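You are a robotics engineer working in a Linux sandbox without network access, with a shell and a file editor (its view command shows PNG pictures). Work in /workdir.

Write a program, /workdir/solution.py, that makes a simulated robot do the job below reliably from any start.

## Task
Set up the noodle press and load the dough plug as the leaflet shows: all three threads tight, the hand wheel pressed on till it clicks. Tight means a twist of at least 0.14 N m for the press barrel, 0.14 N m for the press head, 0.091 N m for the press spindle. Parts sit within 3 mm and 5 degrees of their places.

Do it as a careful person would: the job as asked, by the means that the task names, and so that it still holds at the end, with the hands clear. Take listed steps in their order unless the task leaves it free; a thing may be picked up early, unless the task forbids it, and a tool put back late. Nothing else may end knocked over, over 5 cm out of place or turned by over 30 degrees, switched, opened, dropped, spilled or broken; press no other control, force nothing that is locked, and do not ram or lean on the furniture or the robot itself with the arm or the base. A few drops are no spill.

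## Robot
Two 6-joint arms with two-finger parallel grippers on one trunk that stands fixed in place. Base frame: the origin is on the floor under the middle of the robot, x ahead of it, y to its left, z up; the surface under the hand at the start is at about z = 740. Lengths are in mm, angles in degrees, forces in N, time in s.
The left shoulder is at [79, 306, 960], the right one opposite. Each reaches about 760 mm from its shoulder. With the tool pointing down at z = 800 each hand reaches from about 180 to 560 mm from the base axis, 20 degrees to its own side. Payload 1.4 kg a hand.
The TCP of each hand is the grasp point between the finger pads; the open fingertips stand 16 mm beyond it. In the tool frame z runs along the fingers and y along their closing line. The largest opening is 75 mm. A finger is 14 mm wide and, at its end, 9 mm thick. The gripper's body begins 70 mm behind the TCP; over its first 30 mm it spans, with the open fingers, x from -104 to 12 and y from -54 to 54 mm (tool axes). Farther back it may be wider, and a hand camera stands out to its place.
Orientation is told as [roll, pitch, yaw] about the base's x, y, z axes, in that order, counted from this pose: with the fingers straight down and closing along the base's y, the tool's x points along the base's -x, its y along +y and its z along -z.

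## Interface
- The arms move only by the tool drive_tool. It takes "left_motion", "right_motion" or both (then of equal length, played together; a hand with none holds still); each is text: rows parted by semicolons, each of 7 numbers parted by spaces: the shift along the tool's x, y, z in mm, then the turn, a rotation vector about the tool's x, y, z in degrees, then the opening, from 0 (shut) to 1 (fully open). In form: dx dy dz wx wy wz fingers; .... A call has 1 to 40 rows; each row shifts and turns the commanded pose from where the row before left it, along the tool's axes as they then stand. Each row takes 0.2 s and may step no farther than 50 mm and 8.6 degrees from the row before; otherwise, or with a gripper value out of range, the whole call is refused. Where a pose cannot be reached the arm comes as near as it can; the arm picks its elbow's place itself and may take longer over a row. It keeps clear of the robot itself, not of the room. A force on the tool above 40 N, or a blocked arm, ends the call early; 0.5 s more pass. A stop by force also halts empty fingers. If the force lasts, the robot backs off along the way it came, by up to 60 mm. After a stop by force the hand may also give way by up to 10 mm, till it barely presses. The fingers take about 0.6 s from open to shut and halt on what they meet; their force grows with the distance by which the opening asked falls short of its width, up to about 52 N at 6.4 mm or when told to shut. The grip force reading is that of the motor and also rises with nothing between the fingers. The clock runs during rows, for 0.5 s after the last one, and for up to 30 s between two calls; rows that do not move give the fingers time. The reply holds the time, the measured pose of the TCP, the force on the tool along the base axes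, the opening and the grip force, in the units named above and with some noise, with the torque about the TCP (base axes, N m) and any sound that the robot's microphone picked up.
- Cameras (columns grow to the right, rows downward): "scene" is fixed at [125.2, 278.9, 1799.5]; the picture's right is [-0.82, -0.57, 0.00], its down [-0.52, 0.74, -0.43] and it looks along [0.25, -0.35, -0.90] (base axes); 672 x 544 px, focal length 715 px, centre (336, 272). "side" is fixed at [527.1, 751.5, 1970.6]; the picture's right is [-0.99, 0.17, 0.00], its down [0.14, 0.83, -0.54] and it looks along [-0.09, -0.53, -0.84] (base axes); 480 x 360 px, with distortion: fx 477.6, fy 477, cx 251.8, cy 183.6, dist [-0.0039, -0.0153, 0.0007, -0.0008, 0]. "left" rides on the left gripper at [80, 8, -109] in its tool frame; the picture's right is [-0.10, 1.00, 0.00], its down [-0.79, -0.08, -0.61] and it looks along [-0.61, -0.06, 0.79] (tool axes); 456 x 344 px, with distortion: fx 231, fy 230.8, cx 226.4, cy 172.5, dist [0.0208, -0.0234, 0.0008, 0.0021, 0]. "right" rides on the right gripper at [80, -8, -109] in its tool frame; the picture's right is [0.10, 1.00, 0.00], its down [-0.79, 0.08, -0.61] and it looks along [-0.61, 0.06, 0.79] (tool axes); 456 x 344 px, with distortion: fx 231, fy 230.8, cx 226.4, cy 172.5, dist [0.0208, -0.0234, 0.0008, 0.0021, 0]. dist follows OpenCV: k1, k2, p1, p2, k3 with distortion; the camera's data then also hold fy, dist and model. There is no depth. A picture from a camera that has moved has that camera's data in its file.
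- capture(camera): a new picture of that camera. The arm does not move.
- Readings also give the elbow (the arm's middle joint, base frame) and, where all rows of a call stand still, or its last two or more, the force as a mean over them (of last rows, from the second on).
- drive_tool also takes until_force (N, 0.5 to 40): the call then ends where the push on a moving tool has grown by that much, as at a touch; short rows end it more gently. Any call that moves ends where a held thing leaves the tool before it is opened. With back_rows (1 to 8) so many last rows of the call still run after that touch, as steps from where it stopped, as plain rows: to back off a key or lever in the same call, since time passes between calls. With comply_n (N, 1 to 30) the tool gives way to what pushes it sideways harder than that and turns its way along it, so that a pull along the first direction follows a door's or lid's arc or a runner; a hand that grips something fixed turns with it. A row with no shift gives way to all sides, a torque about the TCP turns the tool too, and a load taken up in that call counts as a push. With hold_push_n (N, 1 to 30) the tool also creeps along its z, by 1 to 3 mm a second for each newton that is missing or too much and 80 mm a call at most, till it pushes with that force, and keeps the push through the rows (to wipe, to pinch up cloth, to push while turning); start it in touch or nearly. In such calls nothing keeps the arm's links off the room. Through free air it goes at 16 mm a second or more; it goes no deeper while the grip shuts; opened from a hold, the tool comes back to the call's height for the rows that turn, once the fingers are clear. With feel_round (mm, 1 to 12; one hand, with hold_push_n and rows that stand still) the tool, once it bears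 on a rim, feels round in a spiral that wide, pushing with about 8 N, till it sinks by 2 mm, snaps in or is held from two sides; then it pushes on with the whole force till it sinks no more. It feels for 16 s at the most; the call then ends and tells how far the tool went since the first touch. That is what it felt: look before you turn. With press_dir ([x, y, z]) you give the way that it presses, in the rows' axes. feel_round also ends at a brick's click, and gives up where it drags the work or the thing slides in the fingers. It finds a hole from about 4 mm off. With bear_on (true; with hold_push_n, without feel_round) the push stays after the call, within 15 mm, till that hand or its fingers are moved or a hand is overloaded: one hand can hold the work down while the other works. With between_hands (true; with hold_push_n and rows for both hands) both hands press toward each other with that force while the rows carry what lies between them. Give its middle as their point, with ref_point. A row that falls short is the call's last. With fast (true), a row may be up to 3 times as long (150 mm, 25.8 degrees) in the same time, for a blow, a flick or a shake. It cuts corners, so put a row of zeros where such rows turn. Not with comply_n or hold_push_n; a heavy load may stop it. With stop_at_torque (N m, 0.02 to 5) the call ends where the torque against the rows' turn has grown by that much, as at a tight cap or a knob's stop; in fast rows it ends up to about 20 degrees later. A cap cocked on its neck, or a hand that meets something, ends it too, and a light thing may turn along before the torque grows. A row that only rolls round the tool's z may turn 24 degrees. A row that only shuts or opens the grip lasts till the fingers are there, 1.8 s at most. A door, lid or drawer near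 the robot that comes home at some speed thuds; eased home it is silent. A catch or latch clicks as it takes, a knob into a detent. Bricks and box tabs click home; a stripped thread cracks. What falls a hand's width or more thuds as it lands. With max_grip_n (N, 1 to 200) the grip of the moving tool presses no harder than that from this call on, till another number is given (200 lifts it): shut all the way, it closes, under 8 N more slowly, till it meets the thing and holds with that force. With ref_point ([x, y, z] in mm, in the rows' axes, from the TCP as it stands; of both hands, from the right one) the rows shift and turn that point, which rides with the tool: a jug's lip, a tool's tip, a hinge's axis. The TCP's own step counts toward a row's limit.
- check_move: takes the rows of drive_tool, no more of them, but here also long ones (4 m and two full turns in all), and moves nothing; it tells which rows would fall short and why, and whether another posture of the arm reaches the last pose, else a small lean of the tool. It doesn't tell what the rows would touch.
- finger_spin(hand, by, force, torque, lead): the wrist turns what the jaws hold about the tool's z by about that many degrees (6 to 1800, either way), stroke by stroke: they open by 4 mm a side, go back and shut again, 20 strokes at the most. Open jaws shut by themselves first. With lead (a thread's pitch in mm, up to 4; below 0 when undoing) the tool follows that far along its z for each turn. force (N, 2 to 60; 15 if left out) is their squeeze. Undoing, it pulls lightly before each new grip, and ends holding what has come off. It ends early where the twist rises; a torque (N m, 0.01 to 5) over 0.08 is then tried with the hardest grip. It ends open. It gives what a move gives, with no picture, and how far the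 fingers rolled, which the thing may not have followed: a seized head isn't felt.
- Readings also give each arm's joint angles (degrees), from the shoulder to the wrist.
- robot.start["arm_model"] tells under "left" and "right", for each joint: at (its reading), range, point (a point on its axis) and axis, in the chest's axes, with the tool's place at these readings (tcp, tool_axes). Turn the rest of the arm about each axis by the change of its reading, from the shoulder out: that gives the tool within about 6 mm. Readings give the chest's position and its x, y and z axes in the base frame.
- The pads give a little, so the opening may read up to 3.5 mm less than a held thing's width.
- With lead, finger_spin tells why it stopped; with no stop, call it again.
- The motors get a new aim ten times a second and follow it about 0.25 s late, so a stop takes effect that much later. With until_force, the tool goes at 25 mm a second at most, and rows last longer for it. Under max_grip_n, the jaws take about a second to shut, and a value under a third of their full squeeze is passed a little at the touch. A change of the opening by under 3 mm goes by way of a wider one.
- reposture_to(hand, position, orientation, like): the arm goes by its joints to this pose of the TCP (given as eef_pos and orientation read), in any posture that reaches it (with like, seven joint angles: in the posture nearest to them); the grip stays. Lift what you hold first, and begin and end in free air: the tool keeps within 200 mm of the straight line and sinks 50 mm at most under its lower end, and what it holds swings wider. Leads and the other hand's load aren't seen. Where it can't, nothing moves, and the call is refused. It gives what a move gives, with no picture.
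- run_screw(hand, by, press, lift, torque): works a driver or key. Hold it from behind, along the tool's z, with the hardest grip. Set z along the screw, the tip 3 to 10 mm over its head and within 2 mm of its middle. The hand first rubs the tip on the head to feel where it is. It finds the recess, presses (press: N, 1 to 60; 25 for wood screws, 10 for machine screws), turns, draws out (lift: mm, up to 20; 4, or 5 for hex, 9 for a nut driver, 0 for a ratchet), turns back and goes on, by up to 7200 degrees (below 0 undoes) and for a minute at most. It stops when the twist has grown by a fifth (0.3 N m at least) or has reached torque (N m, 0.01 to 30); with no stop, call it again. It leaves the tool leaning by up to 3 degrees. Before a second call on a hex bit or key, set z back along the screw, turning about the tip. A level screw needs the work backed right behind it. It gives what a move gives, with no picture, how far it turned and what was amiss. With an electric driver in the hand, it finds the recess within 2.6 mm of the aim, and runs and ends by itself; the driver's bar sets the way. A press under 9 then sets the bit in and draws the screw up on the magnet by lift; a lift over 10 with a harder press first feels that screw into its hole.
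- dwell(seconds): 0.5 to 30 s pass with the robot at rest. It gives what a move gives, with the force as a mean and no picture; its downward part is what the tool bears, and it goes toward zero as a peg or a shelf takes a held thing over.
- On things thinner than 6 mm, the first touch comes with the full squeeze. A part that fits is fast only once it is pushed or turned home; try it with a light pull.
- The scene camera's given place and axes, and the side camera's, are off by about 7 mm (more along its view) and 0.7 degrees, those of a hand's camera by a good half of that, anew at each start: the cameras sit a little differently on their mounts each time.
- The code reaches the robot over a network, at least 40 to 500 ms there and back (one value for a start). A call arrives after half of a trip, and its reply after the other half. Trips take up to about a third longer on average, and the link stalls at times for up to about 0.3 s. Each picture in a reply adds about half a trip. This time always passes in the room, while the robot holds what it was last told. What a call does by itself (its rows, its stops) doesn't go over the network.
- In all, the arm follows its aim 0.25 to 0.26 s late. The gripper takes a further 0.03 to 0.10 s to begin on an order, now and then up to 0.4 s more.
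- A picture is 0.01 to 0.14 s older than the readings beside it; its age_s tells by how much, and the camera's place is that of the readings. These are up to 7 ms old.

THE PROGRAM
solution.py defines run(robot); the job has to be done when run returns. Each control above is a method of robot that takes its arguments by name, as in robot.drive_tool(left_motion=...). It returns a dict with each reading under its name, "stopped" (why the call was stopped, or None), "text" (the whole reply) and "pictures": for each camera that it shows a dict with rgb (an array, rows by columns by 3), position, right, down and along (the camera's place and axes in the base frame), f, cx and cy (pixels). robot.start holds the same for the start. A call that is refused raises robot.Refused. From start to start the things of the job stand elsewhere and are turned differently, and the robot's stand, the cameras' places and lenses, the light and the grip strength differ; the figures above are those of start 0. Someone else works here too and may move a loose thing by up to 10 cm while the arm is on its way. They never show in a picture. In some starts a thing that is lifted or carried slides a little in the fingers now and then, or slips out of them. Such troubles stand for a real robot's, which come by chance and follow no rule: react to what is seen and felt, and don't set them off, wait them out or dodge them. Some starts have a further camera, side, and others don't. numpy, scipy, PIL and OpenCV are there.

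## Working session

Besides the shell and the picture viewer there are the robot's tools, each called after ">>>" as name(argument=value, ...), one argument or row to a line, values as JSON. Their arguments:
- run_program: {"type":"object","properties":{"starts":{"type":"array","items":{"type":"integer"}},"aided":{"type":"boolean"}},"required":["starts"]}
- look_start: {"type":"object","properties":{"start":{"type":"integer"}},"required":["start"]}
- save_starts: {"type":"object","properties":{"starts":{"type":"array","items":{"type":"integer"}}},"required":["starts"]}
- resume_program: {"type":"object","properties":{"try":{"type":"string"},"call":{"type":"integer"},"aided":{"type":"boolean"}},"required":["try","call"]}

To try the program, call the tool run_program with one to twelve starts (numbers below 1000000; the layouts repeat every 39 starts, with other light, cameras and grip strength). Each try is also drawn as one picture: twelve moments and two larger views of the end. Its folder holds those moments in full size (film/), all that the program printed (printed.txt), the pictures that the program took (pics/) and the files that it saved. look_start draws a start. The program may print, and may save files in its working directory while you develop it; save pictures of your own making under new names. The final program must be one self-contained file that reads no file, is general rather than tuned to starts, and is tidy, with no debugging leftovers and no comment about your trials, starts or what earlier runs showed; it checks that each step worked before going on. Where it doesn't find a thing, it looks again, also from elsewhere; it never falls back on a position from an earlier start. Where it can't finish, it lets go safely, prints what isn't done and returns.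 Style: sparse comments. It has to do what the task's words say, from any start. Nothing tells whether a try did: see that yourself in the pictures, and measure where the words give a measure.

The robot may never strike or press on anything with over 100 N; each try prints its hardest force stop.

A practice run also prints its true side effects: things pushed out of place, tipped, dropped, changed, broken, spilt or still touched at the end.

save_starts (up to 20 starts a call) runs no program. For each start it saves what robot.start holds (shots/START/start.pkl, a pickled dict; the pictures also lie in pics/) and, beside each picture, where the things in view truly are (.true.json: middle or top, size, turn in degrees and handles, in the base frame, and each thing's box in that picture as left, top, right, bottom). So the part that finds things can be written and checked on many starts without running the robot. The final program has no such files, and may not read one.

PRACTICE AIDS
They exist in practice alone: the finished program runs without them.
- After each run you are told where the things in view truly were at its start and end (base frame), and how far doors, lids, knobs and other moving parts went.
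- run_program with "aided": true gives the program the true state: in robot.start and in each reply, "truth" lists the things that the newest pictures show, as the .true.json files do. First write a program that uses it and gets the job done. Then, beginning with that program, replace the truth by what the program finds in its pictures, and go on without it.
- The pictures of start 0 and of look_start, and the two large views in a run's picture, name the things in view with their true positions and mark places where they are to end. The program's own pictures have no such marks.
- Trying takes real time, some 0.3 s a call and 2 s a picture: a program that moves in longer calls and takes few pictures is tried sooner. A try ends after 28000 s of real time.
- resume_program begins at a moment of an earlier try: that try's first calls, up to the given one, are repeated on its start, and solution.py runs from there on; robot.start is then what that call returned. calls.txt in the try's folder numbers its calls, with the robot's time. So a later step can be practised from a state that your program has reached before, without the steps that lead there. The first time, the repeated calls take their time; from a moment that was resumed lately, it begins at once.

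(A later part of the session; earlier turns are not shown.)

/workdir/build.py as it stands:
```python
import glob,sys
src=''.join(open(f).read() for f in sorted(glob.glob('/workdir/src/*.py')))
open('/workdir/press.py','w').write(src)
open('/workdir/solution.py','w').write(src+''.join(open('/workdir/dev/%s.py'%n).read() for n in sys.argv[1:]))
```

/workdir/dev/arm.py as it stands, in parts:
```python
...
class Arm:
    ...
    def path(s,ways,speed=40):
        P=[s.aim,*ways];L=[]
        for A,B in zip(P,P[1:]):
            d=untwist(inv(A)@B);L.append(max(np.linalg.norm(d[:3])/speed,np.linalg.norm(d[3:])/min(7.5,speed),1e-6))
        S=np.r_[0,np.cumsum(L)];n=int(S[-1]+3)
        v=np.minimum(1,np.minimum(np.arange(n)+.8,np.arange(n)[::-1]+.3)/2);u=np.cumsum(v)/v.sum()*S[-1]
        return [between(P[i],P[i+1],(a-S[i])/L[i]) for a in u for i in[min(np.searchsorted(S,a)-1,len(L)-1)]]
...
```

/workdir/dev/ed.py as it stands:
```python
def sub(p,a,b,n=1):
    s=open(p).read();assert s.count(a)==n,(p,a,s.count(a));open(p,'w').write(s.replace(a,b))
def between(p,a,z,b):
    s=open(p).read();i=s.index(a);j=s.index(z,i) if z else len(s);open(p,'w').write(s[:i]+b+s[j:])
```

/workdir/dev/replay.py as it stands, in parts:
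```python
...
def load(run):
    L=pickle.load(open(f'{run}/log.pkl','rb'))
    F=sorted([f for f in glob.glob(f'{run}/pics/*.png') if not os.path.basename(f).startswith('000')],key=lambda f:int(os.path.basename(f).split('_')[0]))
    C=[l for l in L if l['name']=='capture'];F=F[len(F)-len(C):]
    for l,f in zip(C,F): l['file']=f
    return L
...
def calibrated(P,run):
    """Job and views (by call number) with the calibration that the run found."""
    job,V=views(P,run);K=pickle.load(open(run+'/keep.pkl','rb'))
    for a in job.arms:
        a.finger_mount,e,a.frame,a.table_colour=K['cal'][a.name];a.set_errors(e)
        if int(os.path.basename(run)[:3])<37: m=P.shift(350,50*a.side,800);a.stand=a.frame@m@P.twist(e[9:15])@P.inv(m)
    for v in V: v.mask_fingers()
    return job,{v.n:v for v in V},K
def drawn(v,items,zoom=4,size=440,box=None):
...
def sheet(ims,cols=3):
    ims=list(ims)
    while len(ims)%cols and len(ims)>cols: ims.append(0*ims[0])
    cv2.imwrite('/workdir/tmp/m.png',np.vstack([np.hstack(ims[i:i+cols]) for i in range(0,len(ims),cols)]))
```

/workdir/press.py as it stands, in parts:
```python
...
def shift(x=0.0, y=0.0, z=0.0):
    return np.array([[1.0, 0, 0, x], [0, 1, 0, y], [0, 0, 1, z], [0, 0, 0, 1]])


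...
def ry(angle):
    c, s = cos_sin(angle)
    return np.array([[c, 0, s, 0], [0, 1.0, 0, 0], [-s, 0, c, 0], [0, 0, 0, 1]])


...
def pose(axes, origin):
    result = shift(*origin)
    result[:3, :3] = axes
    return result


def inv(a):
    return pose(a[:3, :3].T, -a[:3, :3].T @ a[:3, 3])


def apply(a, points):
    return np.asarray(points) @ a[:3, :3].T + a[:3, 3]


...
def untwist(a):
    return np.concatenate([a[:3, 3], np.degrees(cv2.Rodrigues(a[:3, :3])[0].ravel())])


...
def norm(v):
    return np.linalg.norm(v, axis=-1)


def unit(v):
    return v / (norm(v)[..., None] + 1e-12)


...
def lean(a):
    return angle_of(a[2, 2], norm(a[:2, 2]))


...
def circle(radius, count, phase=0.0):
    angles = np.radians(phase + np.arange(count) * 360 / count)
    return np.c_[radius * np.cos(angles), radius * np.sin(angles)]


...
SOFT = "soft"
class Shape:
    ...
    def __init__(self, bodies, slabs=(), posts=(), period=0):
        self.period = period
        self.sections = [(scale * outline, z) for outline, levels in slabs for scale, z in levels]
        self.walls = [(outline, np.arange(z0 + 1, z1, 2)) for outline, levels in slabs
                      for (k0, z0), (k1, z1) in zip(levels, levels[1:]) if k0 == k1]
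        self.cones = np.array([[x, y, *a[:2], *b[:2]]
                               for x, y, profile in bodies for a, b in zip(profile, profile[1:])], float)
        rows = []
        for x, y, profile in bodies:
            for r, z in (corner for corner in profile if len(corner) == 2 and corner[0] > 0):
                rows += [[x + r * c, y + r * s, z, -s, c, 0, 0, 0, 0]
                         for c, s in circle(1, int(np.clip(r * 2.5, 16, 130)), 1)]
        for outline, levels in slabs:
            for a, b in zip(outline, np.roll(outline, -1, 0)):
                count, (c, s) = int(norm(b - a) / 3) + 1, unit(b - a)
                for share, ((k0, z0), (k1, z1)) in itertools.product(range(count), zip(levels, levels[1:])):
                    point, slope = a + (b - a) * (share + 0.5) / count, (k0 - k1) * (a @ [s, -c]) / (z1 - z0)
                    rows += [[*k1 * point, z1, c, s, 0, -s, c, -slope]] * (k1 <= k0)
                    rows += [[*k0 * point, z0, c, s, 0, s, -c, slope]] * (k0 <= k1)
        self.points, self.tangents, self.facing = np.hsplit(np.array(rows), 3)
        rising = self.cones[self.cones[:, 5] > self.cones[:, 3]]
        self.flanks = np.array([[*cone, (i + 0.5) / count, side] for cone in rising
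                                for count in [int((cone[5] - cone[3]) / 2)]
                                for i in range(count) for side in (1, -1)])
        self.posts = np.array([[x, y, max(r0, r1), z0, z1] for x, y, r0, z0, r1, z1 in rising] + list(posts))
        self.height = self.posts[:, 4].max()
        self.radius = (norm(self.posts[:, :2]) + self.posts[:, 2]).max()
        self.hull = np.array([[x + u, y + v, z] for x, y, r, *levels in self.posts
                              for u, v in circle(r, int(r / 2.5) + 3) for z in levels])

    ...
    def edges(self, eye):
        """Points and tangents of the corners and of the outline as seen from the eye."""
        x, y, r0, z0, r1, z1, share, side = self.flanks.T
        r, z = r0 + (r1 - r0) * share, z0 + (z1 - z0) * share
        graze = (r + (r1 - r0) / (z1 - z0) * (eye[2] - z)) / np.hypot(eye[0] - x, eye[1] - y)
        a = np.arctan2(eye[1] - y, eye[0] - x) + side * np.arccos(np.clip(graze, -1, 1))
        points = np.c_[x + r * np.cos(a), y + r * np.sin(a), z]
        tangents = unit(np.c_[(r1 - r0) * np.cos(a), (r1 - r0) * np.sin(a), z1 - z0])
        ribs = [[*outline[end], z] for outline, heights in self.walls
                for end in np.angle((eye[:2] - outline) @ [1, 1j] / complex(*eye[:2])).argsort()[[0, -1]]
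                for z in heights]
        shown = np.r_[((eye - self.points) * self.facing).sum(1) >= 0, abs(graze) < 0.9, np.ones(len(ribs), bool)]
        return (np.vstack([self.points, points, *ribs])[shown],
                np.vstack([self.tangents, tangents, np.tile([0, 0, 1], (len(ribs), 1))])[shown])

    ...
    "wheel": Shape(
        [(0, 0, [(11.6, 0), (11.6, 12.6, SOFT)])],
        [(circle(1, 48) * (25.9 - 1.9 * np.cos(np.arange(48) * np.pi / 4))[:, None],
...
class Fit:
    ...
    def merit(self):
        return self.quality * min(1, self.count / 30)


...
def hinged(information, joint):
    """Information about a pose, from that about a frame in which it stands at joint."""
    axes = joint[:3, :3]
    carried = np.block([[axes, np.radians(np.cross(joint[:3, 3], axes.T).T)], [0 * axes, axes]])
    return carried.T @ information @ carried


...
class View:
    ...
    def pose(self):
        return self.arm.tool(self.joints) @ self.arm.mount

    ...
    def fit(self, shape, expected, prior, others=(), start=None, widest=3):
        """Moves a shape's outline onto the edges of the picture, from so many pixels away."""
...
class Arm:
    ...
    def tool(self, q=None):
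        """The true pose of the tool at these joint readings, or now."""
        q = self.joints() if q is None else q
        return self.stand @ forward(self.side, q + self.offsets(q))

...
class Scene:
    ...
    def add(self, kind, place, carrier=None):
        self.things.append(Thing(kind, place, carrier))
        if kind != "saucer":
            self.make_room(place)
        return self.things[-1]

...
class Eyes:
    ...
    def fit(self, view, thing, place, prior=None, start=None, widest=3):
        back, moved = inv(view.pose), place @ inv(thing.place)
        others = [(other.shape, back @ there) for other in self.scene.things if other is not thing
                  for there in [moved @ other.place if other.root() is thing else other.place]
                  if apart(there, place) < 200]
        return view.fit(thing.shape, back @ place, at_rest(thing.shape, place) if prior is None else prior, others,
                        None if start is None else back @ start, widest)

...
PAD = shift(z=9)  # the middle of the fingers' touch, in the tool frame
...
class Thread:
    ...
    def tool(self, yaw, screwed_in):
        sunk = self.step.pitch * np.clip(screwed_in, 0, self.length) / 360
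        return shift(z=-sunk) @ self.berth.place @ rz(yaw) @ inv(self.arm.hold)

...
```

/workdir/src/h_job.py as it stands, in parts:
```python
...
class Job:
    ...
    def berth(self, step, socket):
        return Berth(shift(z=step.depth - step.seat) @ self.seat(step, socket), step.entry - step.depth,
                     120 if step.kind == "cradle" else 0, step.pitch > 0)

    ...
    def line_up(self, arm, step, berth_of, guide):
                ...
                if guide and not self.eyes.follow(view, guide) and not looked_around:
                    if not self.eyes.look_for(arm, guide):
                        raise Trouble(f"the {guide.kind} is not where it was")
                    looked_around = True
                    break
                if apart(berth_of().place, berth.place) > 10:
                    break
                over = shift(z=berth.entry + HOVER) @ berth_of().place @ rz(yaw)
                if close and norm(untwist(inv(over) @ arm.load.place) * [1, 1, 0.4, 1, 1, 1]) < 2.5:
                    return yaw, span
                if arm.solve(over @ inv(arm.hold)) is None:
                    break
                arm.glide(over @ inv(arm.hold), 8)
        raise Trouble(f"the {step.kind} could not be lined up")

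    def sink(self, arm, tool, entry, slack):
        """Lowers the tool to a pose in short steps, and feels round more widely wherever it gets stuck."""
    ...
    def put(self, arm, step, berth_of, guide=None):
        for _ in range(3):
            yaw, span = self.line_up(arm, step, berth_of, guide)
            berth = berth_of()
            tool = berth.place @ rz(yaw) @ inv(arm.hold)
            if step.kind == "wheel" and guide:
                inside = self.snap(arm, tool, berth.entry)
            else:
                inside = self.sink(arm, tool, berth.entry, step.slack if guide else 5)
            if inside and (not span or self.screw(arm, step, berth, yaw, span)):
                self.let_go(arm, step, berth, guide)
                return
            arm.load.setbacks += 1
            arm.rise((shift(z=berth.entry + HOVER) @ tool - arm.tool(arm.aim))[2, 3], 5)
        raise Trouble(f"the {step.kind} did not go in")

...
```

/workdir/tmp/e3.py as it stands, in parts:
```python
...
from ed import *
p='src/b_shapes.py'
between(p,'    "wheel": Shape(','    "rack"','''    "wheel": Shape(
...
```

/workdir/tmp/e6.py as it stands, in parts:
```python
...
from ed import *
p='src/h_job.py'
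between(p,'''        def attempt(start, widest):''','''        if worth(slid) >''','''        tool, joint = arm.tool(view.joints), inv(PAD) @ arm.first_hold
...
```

```bash
cd /workdir; cat > tmp/sw.py <<'EOF'
import sys,time,itertools;sys.path[:0]=['/workdir','/workdir/dev','/workdir/tmp']
import press as P,numpy as np,replay,cv2
np.set_printoptions(suppress=True,precision=1,linewidth=200)
ims=[]
for run,n0,ns in (('037_start18',670,(684,691,730)),('037_start37',825,(843,850,856))):
    job,V,K=replay.calibrated(P,'runs/'+run)
    f=[f for f in K['fits'] if f[0]==n0 and f[1]=='wheel'][0];arm=V[n0].arm;hold=arm.mount@f[3];joint=P.inv(P.PAD)@hold
    for n in ns:
        v=V[n];tool=arm.tool(v.joints);job.scene.things=[];th=job.scene.add('wheel',tool@hold);t=time.time()
        spread=np.linalg.inv(P.hinged(P.SLIPPED,joint))+np.diag([0,0,0,0,0,8])**2;R=[]
        for a,x,z in itertools.product(range(-90,91,15),(-14,-7,0,7,14),(-7,0,7,14,21)):
            ft=job.eyes.fit(v,th,tool@P.PAD@P.shift(x,0,z)@P.ry(a)@joint,np.linalg.inv(spread),widest=7);R.append((ft.merit(),a,x,z,ft))
        R.sort(key=lambda r:-r[0]);T=[t_ for t_ in v.truth if t_['name']=='hand wheel']
        print(run,n,T and (T[0]['centre'],T[0]['tilt']),time.time()-t)
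        for m,a,x,z,ft in R[:5]: W=v.pose@ft.pose;print('  %.2f'%m,ft.count,a,x,z,P.apply(W,[0,0,13]),round(P.lean(W)))
        ims.append(replay.drawn(v,[(th.shape,R[0][4].pose)],box=80))
replay.sheet(ims)
EOF
python tmp/sw.py
```

```text
037_start18 684 ([354.0, -52.0, 795.0], 32) 9.049207210540771
  0.75 102 -45 -7 7 [364.7 -43.3 793.4] 14
  0.75 101 -45 -7 0 [364.4 -43.6 793.5] 13
  0.75 103 -15 -7 7 [365.  -42.5 793.7] 12
  0.74 106 -60 -7 14 [366.4 -41.2 792.8] 15
  0.74 106 -45 -7 21 [366.  -41.7 792.9] 14
037_start18 691 ([380.0, -34.0, 757.0], 28) 8.61894965171814
  0.72 141 0 -7 0 [377.7 -35.8 761.6] 1
  0.72 142 15 0 -7 [377.3 -36.  761.6] 1
  0.72 141 15 -7 0 [378.  -35.7 761.5] 1
  0.71 116 -15 -14 -7 [372.8 -37.7 766.2] 12
  0.71 139 -15 -14 0 [380.6 -34.1 761.1] 2
037_start18 730 ([367.0, -38.0, 760.0], 37) 8.195787906646729
  0.73 122 0 -14 14 [365.6 -39.7 762.3] 4
  0.72 112 -15 -14 7 [381.7 -26.3 755.9] 8
  0.72 114 -15 -7 14 [381.5 -26.4 756. ] 8
  0.72 85 -30 -7 0 [379.4 -29.1 760.7] 19
  0.72 115 0 -14 21 [381.7 -26.2 755.9] 8
037_start37 843 ([358.0, -117.0, 791.0], 53) 8.092177867889404
  0.77 77 -15 0 -7 [ 357.  -118.5  801. ] 23
  0.77 79 -30 -7 -7 [ 357.3 -118.1  801. ] 24
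  0.77 78 0 -7 -7 [ 357.2 -118.1  800.9] 23
  0.76 78 -45 0 -7 [ 357.4 -118.2  801. ] 24
  0.76 78 -45 -7 -7 [ 357.6 -118.1  800.9] 24
037_start37 850 ([360.0, -118.0, 766.0], 78) 7.653488636016846
  0.70 80 -15 -14 -7 [ 365.2 -111.5  762. ] 13
  0.70 158 45 0 0 [ 351.6 -120.6  777.7] 81
  0.70 80 -15 -7 -7 [ 364.5 -111.9  762.8] 13
  0.70 80 -15 -7 0 [ 364.7 -111.7  762.5] 13
  0.70 158 45 7 -7 [ 351.2 -120.9  778.4] 80
037_start37 856 ([355.0, -111.0, 772.0], 80) 8.384953498840332
  0.73 81 -15 -14 14 [ 366.2 -107.8  764.1] 11
  0.72 81 0 -7 7 [ 362.  -108.8  768.3] 13
  0.72 83 -15 0 -7 [ 360.  -109.3  770.4] 15
  0.72 80 -15 -7 0 [ 360.9 -109.1  769.5] 14
  0.72 79 -15 -7 -7 [ 360.7 -109.2  769.7] 14
```

View /workdir/tmp/m.png

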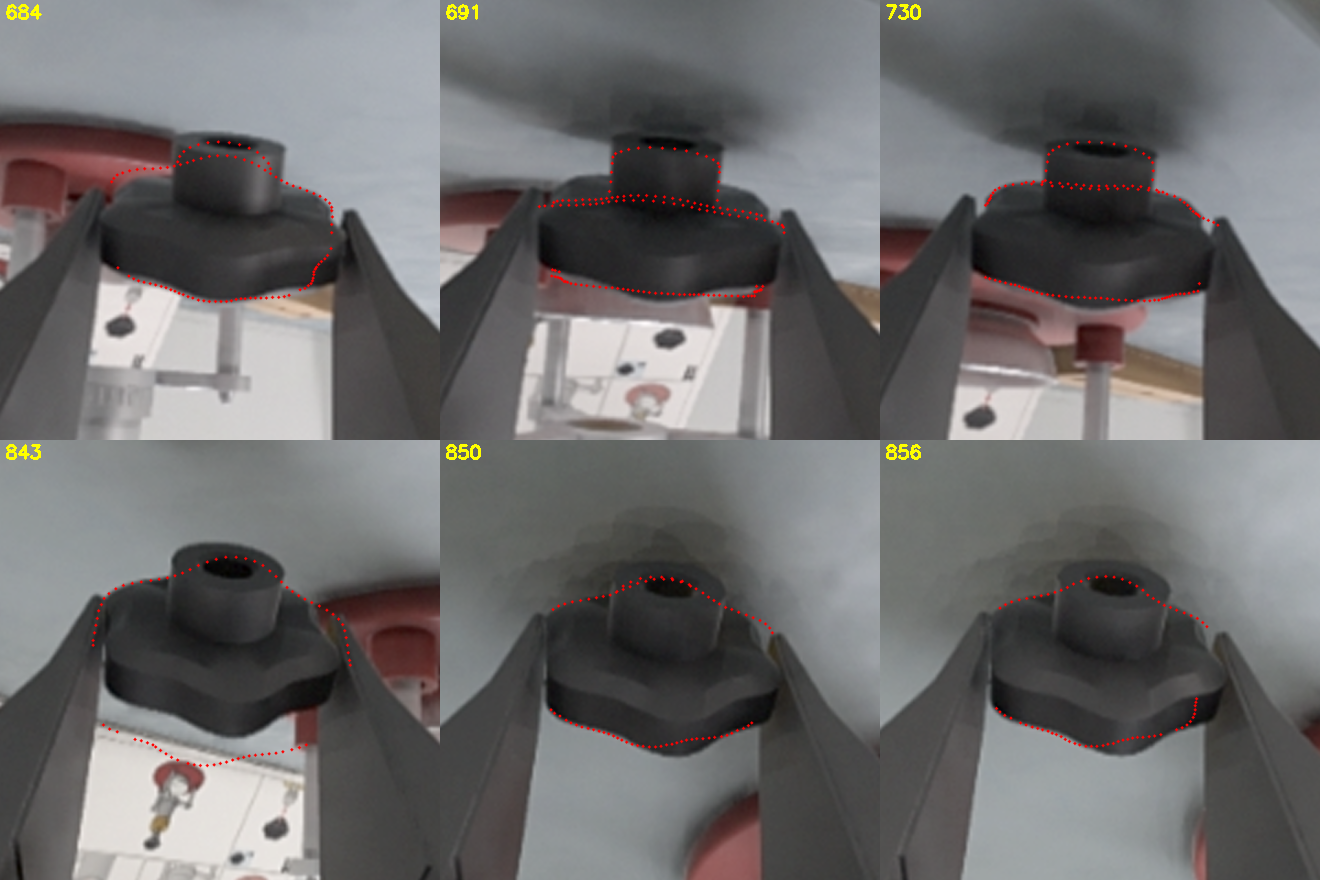

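```bash
cd /workdir; sed -i 's/R.append((ft.merit(),a,x,z,ft))/R.append((ft.count*(ft.quality-.5),a,x,z,ft))/; s/print(.  %.2f.%m,ft.count/print("  %.2f %.2f"%(m,ft.quality),ft.count/; s/R\[:5\]/R[:3]/; s/(-14,-7,0,7,14),(-7,0,7,14,21)/(-7,7),(-5,5,15)/' tmp/sw.py; python tmp/sw.py
```

```text
037_start18 684 ([354.0, -52.0, 795.0], 32) 1.8667917251586914
  26.44 0.69 142 0 -7 -5 [349.  -55.3 800.7] 4
  25.74 0.65 174 30 7 -5 [351.2 -53.7 793.7] 24
  25.67 0.73 111 -15 -7 15 [366.4 -40.9 793.2] 12
037_start18 691 ([380.0, -34.0, 757.0], 28) 1.8533689975738525
  30.79 0.71 146 0 -7 -5 [377.3 -35.9 761.6] 1
  30.58 0.72 141 15 -7 5 [377.9 -35.8 761.6] 1
  29.80 0.71 140 0 -7 5 [378.3 -35.5 761.5] 1
037_start18 730 ([367.0, -38.0, 760.0], 37) 1.8190748691558838
  27.43 0.70 139 15 -7 -5 [363.1 -42.  766.6] 7
  27.30 0.70 137 0 -7 -5 [366.2 -39.7 765.5] 7
  25.31 0.72 114 0 -7 15 [381.7 -26.2 755.9] 8
037_start37 843 ([358.0, -117.0, 791.0], 53) 2.0456104278564453
  29.07 0.71 138 75 7 -5 [ 347.3 -125.7  802.9] 68
  28.12 0.68 158 45 7 -5 [ 346.7 -126.2  800.4] 54
  27.59 0.71 132 75 7 5 [ 347.7 -125.3  802.7] 68
037_start37 850 ([360.0, -118.0, 766.0], 78) 2.059342384338379
  31.90 0.70 159 45 7 -5 [ 351.3 -120.8  778.1] 81
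  31.00 0.71 151 60 7 5 [ 351.7 -120.5  777.5] 81
  28.91 0.68 158 60 7 -5 [ 351.5 -120.7  777.8] 81
037_start37 856 ([355.0, -111.0, 772.0], 80) 1.8863651752471924
  30.82 0.71 149 60 7 -5 [ 346.8 -114.   784.4] 82
  30.35 0.70 149 45 7 -5 [ 346.8 -114.1  784.4] 82
  30.27 0.71 147 60 7 5 [ 347.2 -113.9  783.9] 83
```

View /workdir/tmp/m.png

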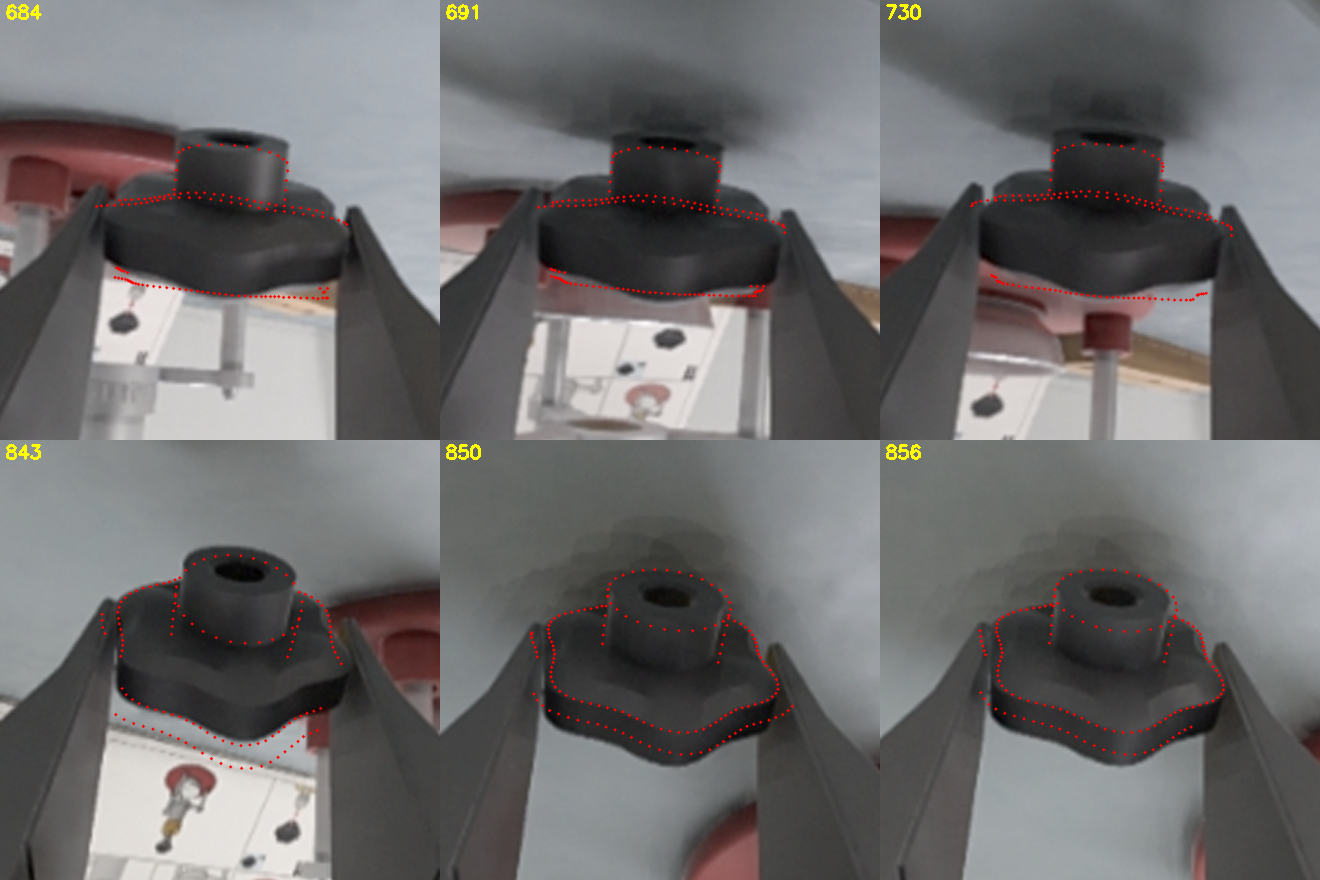

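```bash
cd /workdir; cp press.py tmp/press_old.py; python - <<'EOF'
import sys;sys.path.insert(0,'dev')
from ed import *
p='src/b_shapes.py'
between(p,'''                rows += [[x + r * c''','''        rising = self.cones''','''                rows += [[x + r * c, y + r * s, z, -s, c, 0, *np.zeros(6)]
                         for c, s in circle(1, int(np.clip(r * 2.5, 16, 130)), 1)]
        for outline, levels in slabs:
            for a, b in zip(outline, np.roll(outline, -1, 0)):
                count, (c, s) = int(norm(b - a) / 3) + 1, unit(b - a)
                faces = [(0, 0, -1), *((s, -c, (k0 - k1) * (a @ [s, -c]) / (z1 - z0))
                                       for (k0, z0), (k1, z1) in zip(levels, levels[1:])), (0, 0, 1)]
                rows += [[*k * (a + (b - a) * (i + 0.5) / count), z, c, s, 0, *under, *over]
                         for i in range(count) for (k, z), under, over in zip(levels, faces, faces[1:])]
        self.points, self.tangents, *self.faces = np.hsplit(np.array(rows), 4)
''')
sub(p,'''        shown = np.r_[((eye - self.points) * self.facing).sum(1) >= 0, abs(graze) < 0.9, np.ones(len(ribs), bool)]
''','''        under, over = (((eye - self.points) * face).sum(1) for face in self.faces)
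        shown = np.r_[under * over <= 0, abs(graze) < 0.9, np.ones(len(ribs), bool)]
''')
sub(p,'[(0, 0, [(11.6, 0), (11.6, 12.6, SOFT)])]','[(0, 0, [(4.8, 0), (11.6, 0), (11.6, 12.6, SOFT)])]')
EOF
python build.py hook trace wraps; sed -i 's/R.append((ft.count\*(ft.quality-.5),a,x,z,ft))/R.append((ft.merit(),a,x,z,ft))/' tmp/sw.py; python tmp/sw.py
```

```text
037_start18 684 ([354.0, -52.0, 795.0], 32) 1.7704856395721436
  0.83 0.83 115 60 7 5 [354.8 -50.6 793.4] 33
  0.82 0.82 114 15 -7 -5 [354.6 -50.7 793.5] 33
  0.82 0.82 116 45 7 -5 [354.5 -50.9 793.5] 32
037_start18 691 ([380.0, -34.0, 757.0], 28) 1.9185378551483154
  0.82 0.82 116 15 7 -5 [381.3 -34.2 756. ] 27
  0.82 0.82 118 30 7 -5 [381.4 -34.1 756. ] 27
  0.82 0.82 118 45 7 -5 [381.5 -34.  755.9] 27
037_start18 730 ([367.0, -38.0, 760.0], 37) 1.6646301746368408
  0.84 0.84 118 15 -7 -5 [368.7 -37.2 758.1] 38
  0.84 0.84 118 30 7 5 [368.7 -37.3 758.1] 38
  0.84 0.84 118 15 -7 5 [368.9 -37.1 758. ] 38
037_start37 843 ([358.0, -117.0, 791.0], 53) 1.7953057289123535
  0.86 0.86 107 45 -7 15 [ 358.5 -116.9  792. ] 54
  0.86 0.86 107 60 7 15 [ 358.4 -117.   792. ] 54
  0.86 0.86 107 45 -7 5 [ 358.3 -117.   792.1] 53
037_start37 850 ([360.0, -118.0, 766.0], 78) 1.8328940868377686
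  0.81 0.81 108 45 7 5 [ 358.8 -115.2  765.3] 79
  0.81 0.81 110 60 7 5 [ 358.8 -115.1  765.2] 79
  0.81 0.81 110 45 -7 5 [ 358.9 -115.1  765.1] 79
037_start37 856 ([355.0, -111.0, 772.0], 80) 1.6535325050354004
  0.85 0.85 107 45 7 -5 [ 354.1 -111.2  772.7] 80
  0.85 0.85 108 45 7 5 [ 354.2 -111.2  772.6] 80
  0.84 0.84 108 45 -7 5 [ 354.4 -111.1  772.4] 80
```

View /workdir/tmp/m.png

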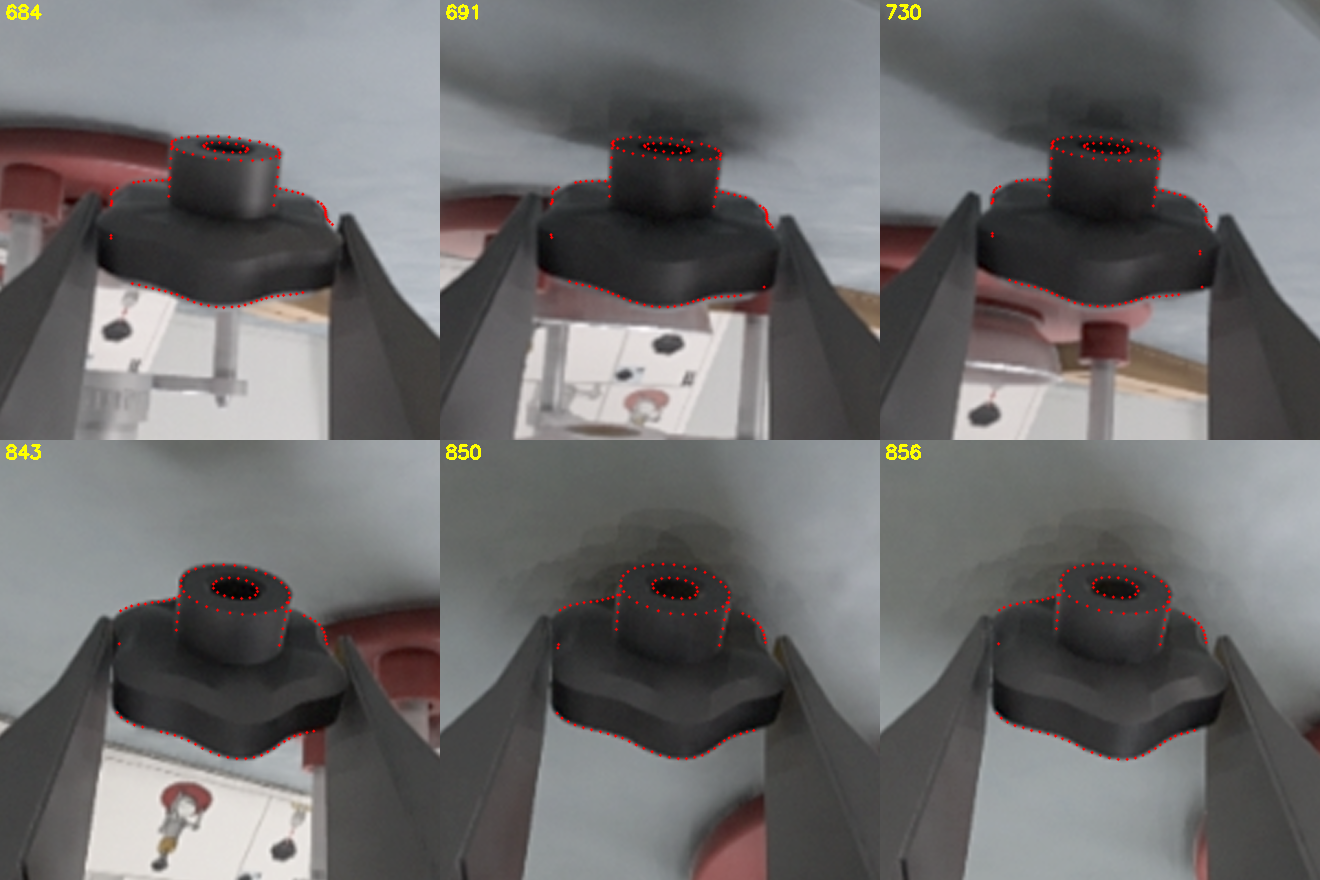

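```bash
cd /workdir; python - <<'EOF'
import sys;sys.path.insert(0,'dev')
from ed import *
p='src/h_job.py'
sub(p,'''                if close and norm(untwist(inv(over) @ arm.load.place) * [1, 1, 0.4, 1, 1, 1]) < 2.5:
''','''                error = norm(untwist(inv(over) @ arm.load.place) * [1, 1, 0.4, 1, 1, 1])
                if close and error < (2.5 if berth.entry else 6):
''')
sub(p,'''            else:
                inside = self.sink(arm, tool, berth.entry, step.slack if guide else 5)
''','''            else:
                inside = self.sink(arm, tool, berth.entry, step.slack if guide else 5) or not berth.entry
''')
EOF
python build.py hook trace wraps; time python tmp/il.py wheel 037_start 035_start
```

```text
035_start14 560 wheel  - was lean 1.9 (was 0.9) true 2 [ 2.5 -2.1  0.3] was [ 4.7 -0.4 -0.2]
035_start18 723 wheel  slid was lean 1.8 (was 6.7) true 1 [11.9 -3.9  0.6] was [11.  -1.6  2. ]
035_start18 726 wheel  - was lean 5.5 (was 0.6) true 7 [12.1 -2.7  5.2] was [16.4  2.1  5.1]
035_start18 730 wheel  - was lean 6.0 (was 3.0) true 8 [12.8 -4.5  6.5] was [  1.3 -13.6   9.8]
035_start18 733 wheel  - was lean 9.2 (was 12.2) true 11 [11.  -2.7  7.2] was [ -8.5 -11.7  15.7]
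035_start18 738 wheel  - was lean 2.5 (was 2.1) true 1 [12.5 -2.2  0.1] was [-9.6 -3.7  4.8]
035_start18 741 wheel  - was lean 2.3 (was 1.2) true 1 [11.5 -2.3  0.9] was [-3.6 -2.2  3.7]
035_start18 748 wheel  - was lean 0.5 (was 0.9) true 2 [13.7 -3.1  0.8] was [ -1.1 -11.3   5.6]
035_start18 754 wheel  slid was lean 1.3 (was 3.2) true 3 [13.3 -2.4  1.2] was [  0.9 -12.2   5.1]
035_start18 758 wheel  - was lean 1.9 (was 1.9) true 0 [11.9 -1.  -0.2] was [ -3.5 -10.4   4.5]
035_start18 762 wheel  - was lean 0.4 (was 2.1) true 2 [12.1 -1.1  0.7] was [-1.4 -8.7  4.4]
035_start18 766 wheel  - was lean 1.6 (was 2.0) true 0 [11.7 -0.8 -0.3] was [ -4.5 -10.    4.1]
035_start18 771 wheel  - was lean 1.5 (was 2.6) true 2 [13.  -2.3  1.3] was [ -0.4 -12.    5.1]
035_start18 781 wheel  slid was lean 1.6 (was 2.7) true 0 [11.2 -2.3  0.4] was [-1.3 -9.5  4.4]
035_start18 786 wheel  - was lean 0.6 (was 2.8) true 3 [12.1 -2.3  1.4] was [ -0.4 -11.2   5.1]
035_start18 792 wheel  - was lean 0.3 (was 2.2) true 2 [11.1 -2.2  0.9] was [-1.6 -9.5  4.4]
035_start18 821 wheel  - was lean 0.9 (was 2.9) true 1 [13.1 -0.7  0.3] was [10.1  0.5 18.7]
035_start18 824 wheel  - was lean 2.4 (was 5.5) true 1 [13.6 -0.5  0.3] was [13.6  0.3  2.3]
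035_start18 830 wheel  - was lean 3.6 (was 1.1) true 5 [13.4  0.7  2.3] was [16.9 -2.3  2.6]
037_start18 684 wheel  slid was lean 32.5 (was 4.9) true 32 [-4.8 -3.3 13.5] was [-11.4  -8.7  21. ]
037_start18 691 wheel  - was lean 27.5 (was 1.0) true 28 [-3.6 -2.6 12.4] was [-13.9  -7.6  20. ]
037_start18 698 wheel  - was lean 27.9 (was 3.1) true 28 [-4.3 -2.8 12.5] was [-13.7  -7.9  17.3]
037_start18 703 wheel  - was lean 31.1 (was 5.9) true 31 [-5.8 -1.1 13.8] was [-4.5 -2.  18.3]
037_start18 707 wheel  - was lean 40.2 (was 2.2) true 40 [-4.9 -3.1 16.1] was [ 0.2 -1.8 19.3]
037_start18 713 wheel  - was lean 38.1 (was 0.4) true 38 [-5.4 -3.7 15.8] was [ 1.7 -0.4 17.7]
037_start18 716 wheel  - was lean 38.3 (was 4.3) true 38 [-5.1 -4.3 15.6] was [-1.9 -3.  18. ]
037_start18 720 wheel  - was lean 34.2 (was 2.9) true 34 [-4.1 -3.4 14.4] was [ 1.2 -2.  17.4]
037_start18 724 wheel  - was lean 41.0 (was 3.4) true 41 [-5.7 -3.2 16.7] was [ 0.5 -1.  18.7]
037_start18 730 wheel  - was lean 37.4 (was 0.3) true 37 [-4.6 -4.2 15.8] was [ 1.7 -1.5 18.2]
037_start18 745 wheel  - was lean 41.8 (was 4.5) true 42 [-5.7 -2.5 16.7] was [-0.2 -0.4 19. ]
037_start18 752 wheel  - was lean 37.5 (was 1.1) true 37 [-4.7 -3.7 15.5] was [ 2.3 -0.6 17.6]
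037_start18 774 wheel  - was lean 38.0 (was 0.2) true 38 [-5.  -3.5 15.3] was [ 1.9 -1.8 17.5]
037_start18 781 wheel  - was lean 38.7 (was 4.6) true 39 [-5.2 -3.4 16. ] was [-2.5 -2.9 18.5]
037_start18 788 wheel  - was lean 34.2 (was 3.4) true 34 [-5.6 -1.  14.3] was [ 0.3 -0.3 17.3]
037_start18 799 wheel  - was lean 37.3 (was 0.8) true 37 [-4.7 -4.  15.6] was [ 2.1 -1.2 17.8]
037_start18 806 wheel  - was lean 38.6 (was 4.5) true 39 [-5.9 -3.5 16. ] was [-3.  -2.4 18.5]
037_start18 813 wheel  - was lean 34.6 (was 3.4) true 35 [-5.2 -2.1 14.2] was [ 2.1  1.  16.4]
037_start18 824 wheel  - was lean 37.4 (was 0.5) true 37 [-4.1 -3.7 14.5] was [ 2.1 -1.2 17. ]
037_start18 847 wheel  - was lean 37.6 (was 1.1) true 38 [-3.9 -3.5 15.1] was [ 2.9 -0.5 17.4]
037_start18 854 wheel  - was lean 39.3 (was 3.9) true 39 [-6.2 -3.8 16.1] was [-1.8 -1.5 18. ]
037_start18 861 wheel  - was lean 36.0 (was 2.6) true 36 [-4.4 -3.7 14.6] was [ 0.5 -3.5 18.1]
037_start18 865 wheel  - was lean 41.2 (was 3.9) true 41 [-5.8 -2.3 17. ] was [ 0.  -0.5 19.2]
037_start18 872 wheel  - was lean 37.3 (was 1.4) true 37 [-4.9 -4.1 15.6] was [ 2.8 -0.5 17.4]
037_start18 879 wheel  - was lean 39.4 (was 5.1) true 39 [-4.9 -3.7 16.1] was [-2.2 -2.8 18.6]
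037_start18 886 wheel  - was lean 34.7 (was 3.1) true 35 [-4.4 -3.1 14.5] was [ 2.9 -0.1 16.6]
037_start18 897 wheel  - was lean 37.8 (was 2.6) true 38 [-4.9 -3.3 14.6] was [-2.4 -5.4 19.1]
037_start18 900 wheel  - was lean 36.1 (was 0.9) true 36 [-4.9 -3.3 15.3] was [-1.2 -4.6 19.1]
037_start18 915 wheel  - was lean 40.8 (was 3.0) true 41 [-6.7 -1.4 17.1] was [-1.5 -0.6 20.1]
037_start18 922 wheel  - was lean 38.3 (was 3.6) true 38 [-5.4 -2.6 15.8] was [-14.3  -7.8  28.2]
037_start18 929 wheel  - was lean 39.4 (was 1.8) true 39 [-6.6 -3.5 15.2] was [-0.7 -2.1 17.6]
037_start18 936 wheel  - was lean 38.3 (was 3.2) true 38 [-5.3 -2.7 15.7] was [-0.7 -1.5 17.9]
037_start18 940 wheel  - was lean 38.6 (was 1.1) true 38 [-4.6 -3.3 16.2] was [ 2.9  0.4 17.4]
037_start18 947 wheel  - was lean 38.3 (was 4.2) true 38 [-4.1 -4.7 14.8] was [-1.  -3.5 17.2]
037_start18 954 wheel  - was lean 34.3 (was 2.4) true 34 [-4.3 -3.2 14.4] was [ 1.8 -0.8 16.9]
037_start18 961 wheel  - was lean 37.3 (was 2.6) true 37 [-4.8 -3.  14.4] was [-0.7 -1.1 16.6]
037_start18 965 wheel  - was lean 38.3 (was 2.8) true 38 [-4.8 -3.5 16.5] was [-10.6  -7.5  29.5]
037_start18 972 wheel  - was lean 34.7 (was 1.1) true 35 [-3.9 -4.8 13.3] was [-3.5 -6.3 17.3]
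037_start18 979 wheel  - was lean 34.3 (was 1.5) true 34 [-6.  -1.4 13.9] was [-11.4  -5.   21.3]
037_start18 986 wheel  - was lean 35.5 (was 1.4) true 36 [-5.8 -1.6 14.1] was [ 0.3 -0.9 16.9]
037_start18 990 wheel  - was lean 40.6 (was 3.9) true 40 [-5.6 -2.  15.7] was [-0.1 -0.6 18. ]
037_start18 997 wheel  - was lean 37.2 (was 2.3) true 37 [-4.7 -4.2 15.6] was [-2.4 -6.8 20.2]
037_start18 1011 wheel  - was lean 36.6 (was 1.2) true 37 [-6.3 -2.7 16.4] was [-4.1 -5.8 20.7]
037_start18 1016 wheel  - was lean 39.3 (was 1.7) true 39 [-5.6 -1.  15.9] was [-0.9 -0.9 19.3]
037_start18 1023 wheel  - was lean 37.9 (was 1.0) true 38 [-6.1 -2.  15.5] was [ 2.4  0.3 17.2]
037_start18 1030 wheel  - was lean 39.1 (was 5.4) true 39 [-6.6 -2.9 16. ] was [-3.6 -2.3 18.4]
037_start18 1037 wheel  - was lean 34.5 (was 3.2) true 35 [-4.3 -2.3 14.1] was [ 2.3 -1.6 16.9]
037_start18 1041 wheel  - was lean 40.9 (was 3.8) true 41 [-4.4 -4.1 16.8] was [ 1.6 -1.9 18.8]
037_start18 1048 wheel  - was lean 37.9 (was 3.6) true 38 [-4.8 -3.4 15.7] was [-1.5 -2.1 18. ]
037_start18 1055 wheel  - was lean 34.7 (was 2.7) true 35 [-6.1 -1.9 14.2] was [ 0.6  0.3 16.8]
037_start18 1062 wheel  - was lean 38.1 (was 4.5) true 38 [-5.3 -3.8 15.6] was [-2.9 -3.  18.2]
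037_start18 1066 wheel  - was lean 37.7 (was 1.2) true 38 [-4.5 -3.4 15.5] was [ 1.4 -0.  17.3]
037_start18 1073 wheel  - was lean 37.3 (was 2.9) true 37 [-4.  -4.8 14.6] was [-0.7 -2.8 17. ]
037_start18 1080 wheel  - was lean 34.8 (was 2.1) true 35 [-4.4 -3.7 14.3] was [-3.  -3.5 17.3]
037_start18 1087 wheel  - was lean 33.5 (was 1.9) true 34 [-4.1 -2.8 14. ] was [ 0.1 -0.7 16.7]
037_start18 1091 wheel  - was lean 39.1 (was 1.3) true 39 [-5.1 -2.3 16.1] was [ 0.4 -0.5 18.9]
037_start18 1098 wheel  - was lean 38.5 (was 4.1) true 38 [-4.5 -4.5 15.4] was [-1.1 -3.2 17.8]
037_start18 1105 wheel  - was lean 34.8 (was 1.9) true 35 [-4.5 -2.9 14.1] was [-9.  -6.1 21.8]
037_start18 1112 wheel  - was lean 36.4 (was 3.1) true 36 [-6.8 -1.1 14.9] was [-5.5 -1.1 17.9]
037_start18 1117 wheel  - was lean 37.2 (was 5.2) true 37 [-4.6 -3.3 14.8] was [-13.3 -10.6  26.6]
037_start18 1124 wheel  - was lean 30.7 (was 1.9) true 31 [-2.9 -5.1 13.3] was [ -8.5 -11.7  17.8]
037_start18 1131 wheel  - was lean 30.9 (was 2.6) true 31 [-4.  -2.5 12.8] was [-3.3 -2.6 16. ]
037_start18 1142 wheel  - was lean 38.5 (was 0.4) true 38 [-5.6 -2.3 15.4] was [ 1.6  1.3 17.2]
037_start18 1149 wheel  - was lean 39.0 (was 3.2) true 39 [-4.7 -4.9 15.8] was [ 0.2 -1.3 17.6]
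037_start18 1167 wheel  - was lean 38.4 (was 1.9) true 38 [-5.9 -3.2 15.8] was [-4.  -4.5 26.1]
037_start18 1174 wheel  - was lean 35.9 (was 1.5) true 36 [-4.8 -3.6 13.9] was [-2.2 -5.3 17.9]
037_start18 1181 wheel  - was lean 36.4 (was 1.4) true 36 [-5.3 -3.2 15.2] was [ 1.  -0.5 17.7]
037_start18 1196 wheel  - was lean 41.3 (was 4.0) true 41 [-6.  -2.9 16.6] was [-0.4 -0.9 18.9]
037_start18 1203 wheel  - was lean 37.8 (was 3.1) true 38 [-4.7 -4.1 15.2] was [-0.9 -2.6 17.5]
037_start18 1210 wheel  - was lean 35.5 (was 2.4) true 35 [-5.3 -2.7 14.1] was [ 0.5 -1.1 17. ]
037_start18 1217 wheel  - was lean 38.0 (was 3.5) true 38 [-4.9 -3.5 15.7] was [-1.7 -2.3 18. ]
037_start18 1221 wheel  - was lean 38.3 (was 4.9) true 38 [-5.5 -2.  16.2] was [-16.  -10.   29.5]
037_start18 1228 wheel  - was lean 32.9 (was 5.2) true 33 [-2.8 -4.6 13.3] was [ 1.3 -3.2 17.2]
037_start18 1235 wheel  - was lean 38.6 (was 4.1) true 38 [-7.  -2.4 15.8] was [-4.6 -1.9 18.4]
037_start18 1242 wheel  - was lean 35.1 (was 1.4) true 35 [-4.9 -3.2 14.1] was [ 0.3 -1.4 16.5]
037_start18 1246 wheel  - was lean 40.2 (was 1.8) true 40 [-5.7 -2.7 16.1] was [-0.4 -0.8 19. ]
037_start18 1260 wheel  - was lean 36.3 (was 2.7) true 36 [-4.9 -4.  14.3] was [ 0.7 -2.8 17.6]
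037_start18 1267 wheel  - was lean 38.6 (was 4.5) true 38 [-5.8 -2.7 15.8] was [-3.3 -2.  18.4]
037_start18 1271 wheel  - was lean 38.0 (was 4.9) true 38 [-4.6 -3.9 15.5] was [-14.2 -12.8  28.6]
037_start18 1278 wheel  - was lean 32.6 (was 0.2) true 33 [-3.1 -5.4 13.4] was [-6.5 -9.8 17.5]
037_start18 1285 wheel  - was lean 33.1 (was 1.2) true 33 [-3.9 -4.3 14. ] was [-3.2 -4.3 17.1]
037_start37 815 wheel  - was lean 1.0 (was 2.6) true 1 [0.2 2.3 1.7] was [-5.3 -2.9  5.5]
037_start37 843 wheel  slid was lean 53.5 (was 22.9) true 53 [-8.3 -5.8 26.3] was [ 4.1  1.8 31.4]
037_start37 850 wheel  - was lean 78.9 (was 1.1) true 78 [-11.9  -3.9  29.6] was [10.7 11.4  8.8]
wheel 182 errz 8.59 7.61 was 10.84 8.71
real	3m2.637s
user	4m41.363s
sys	0m11.432s
```

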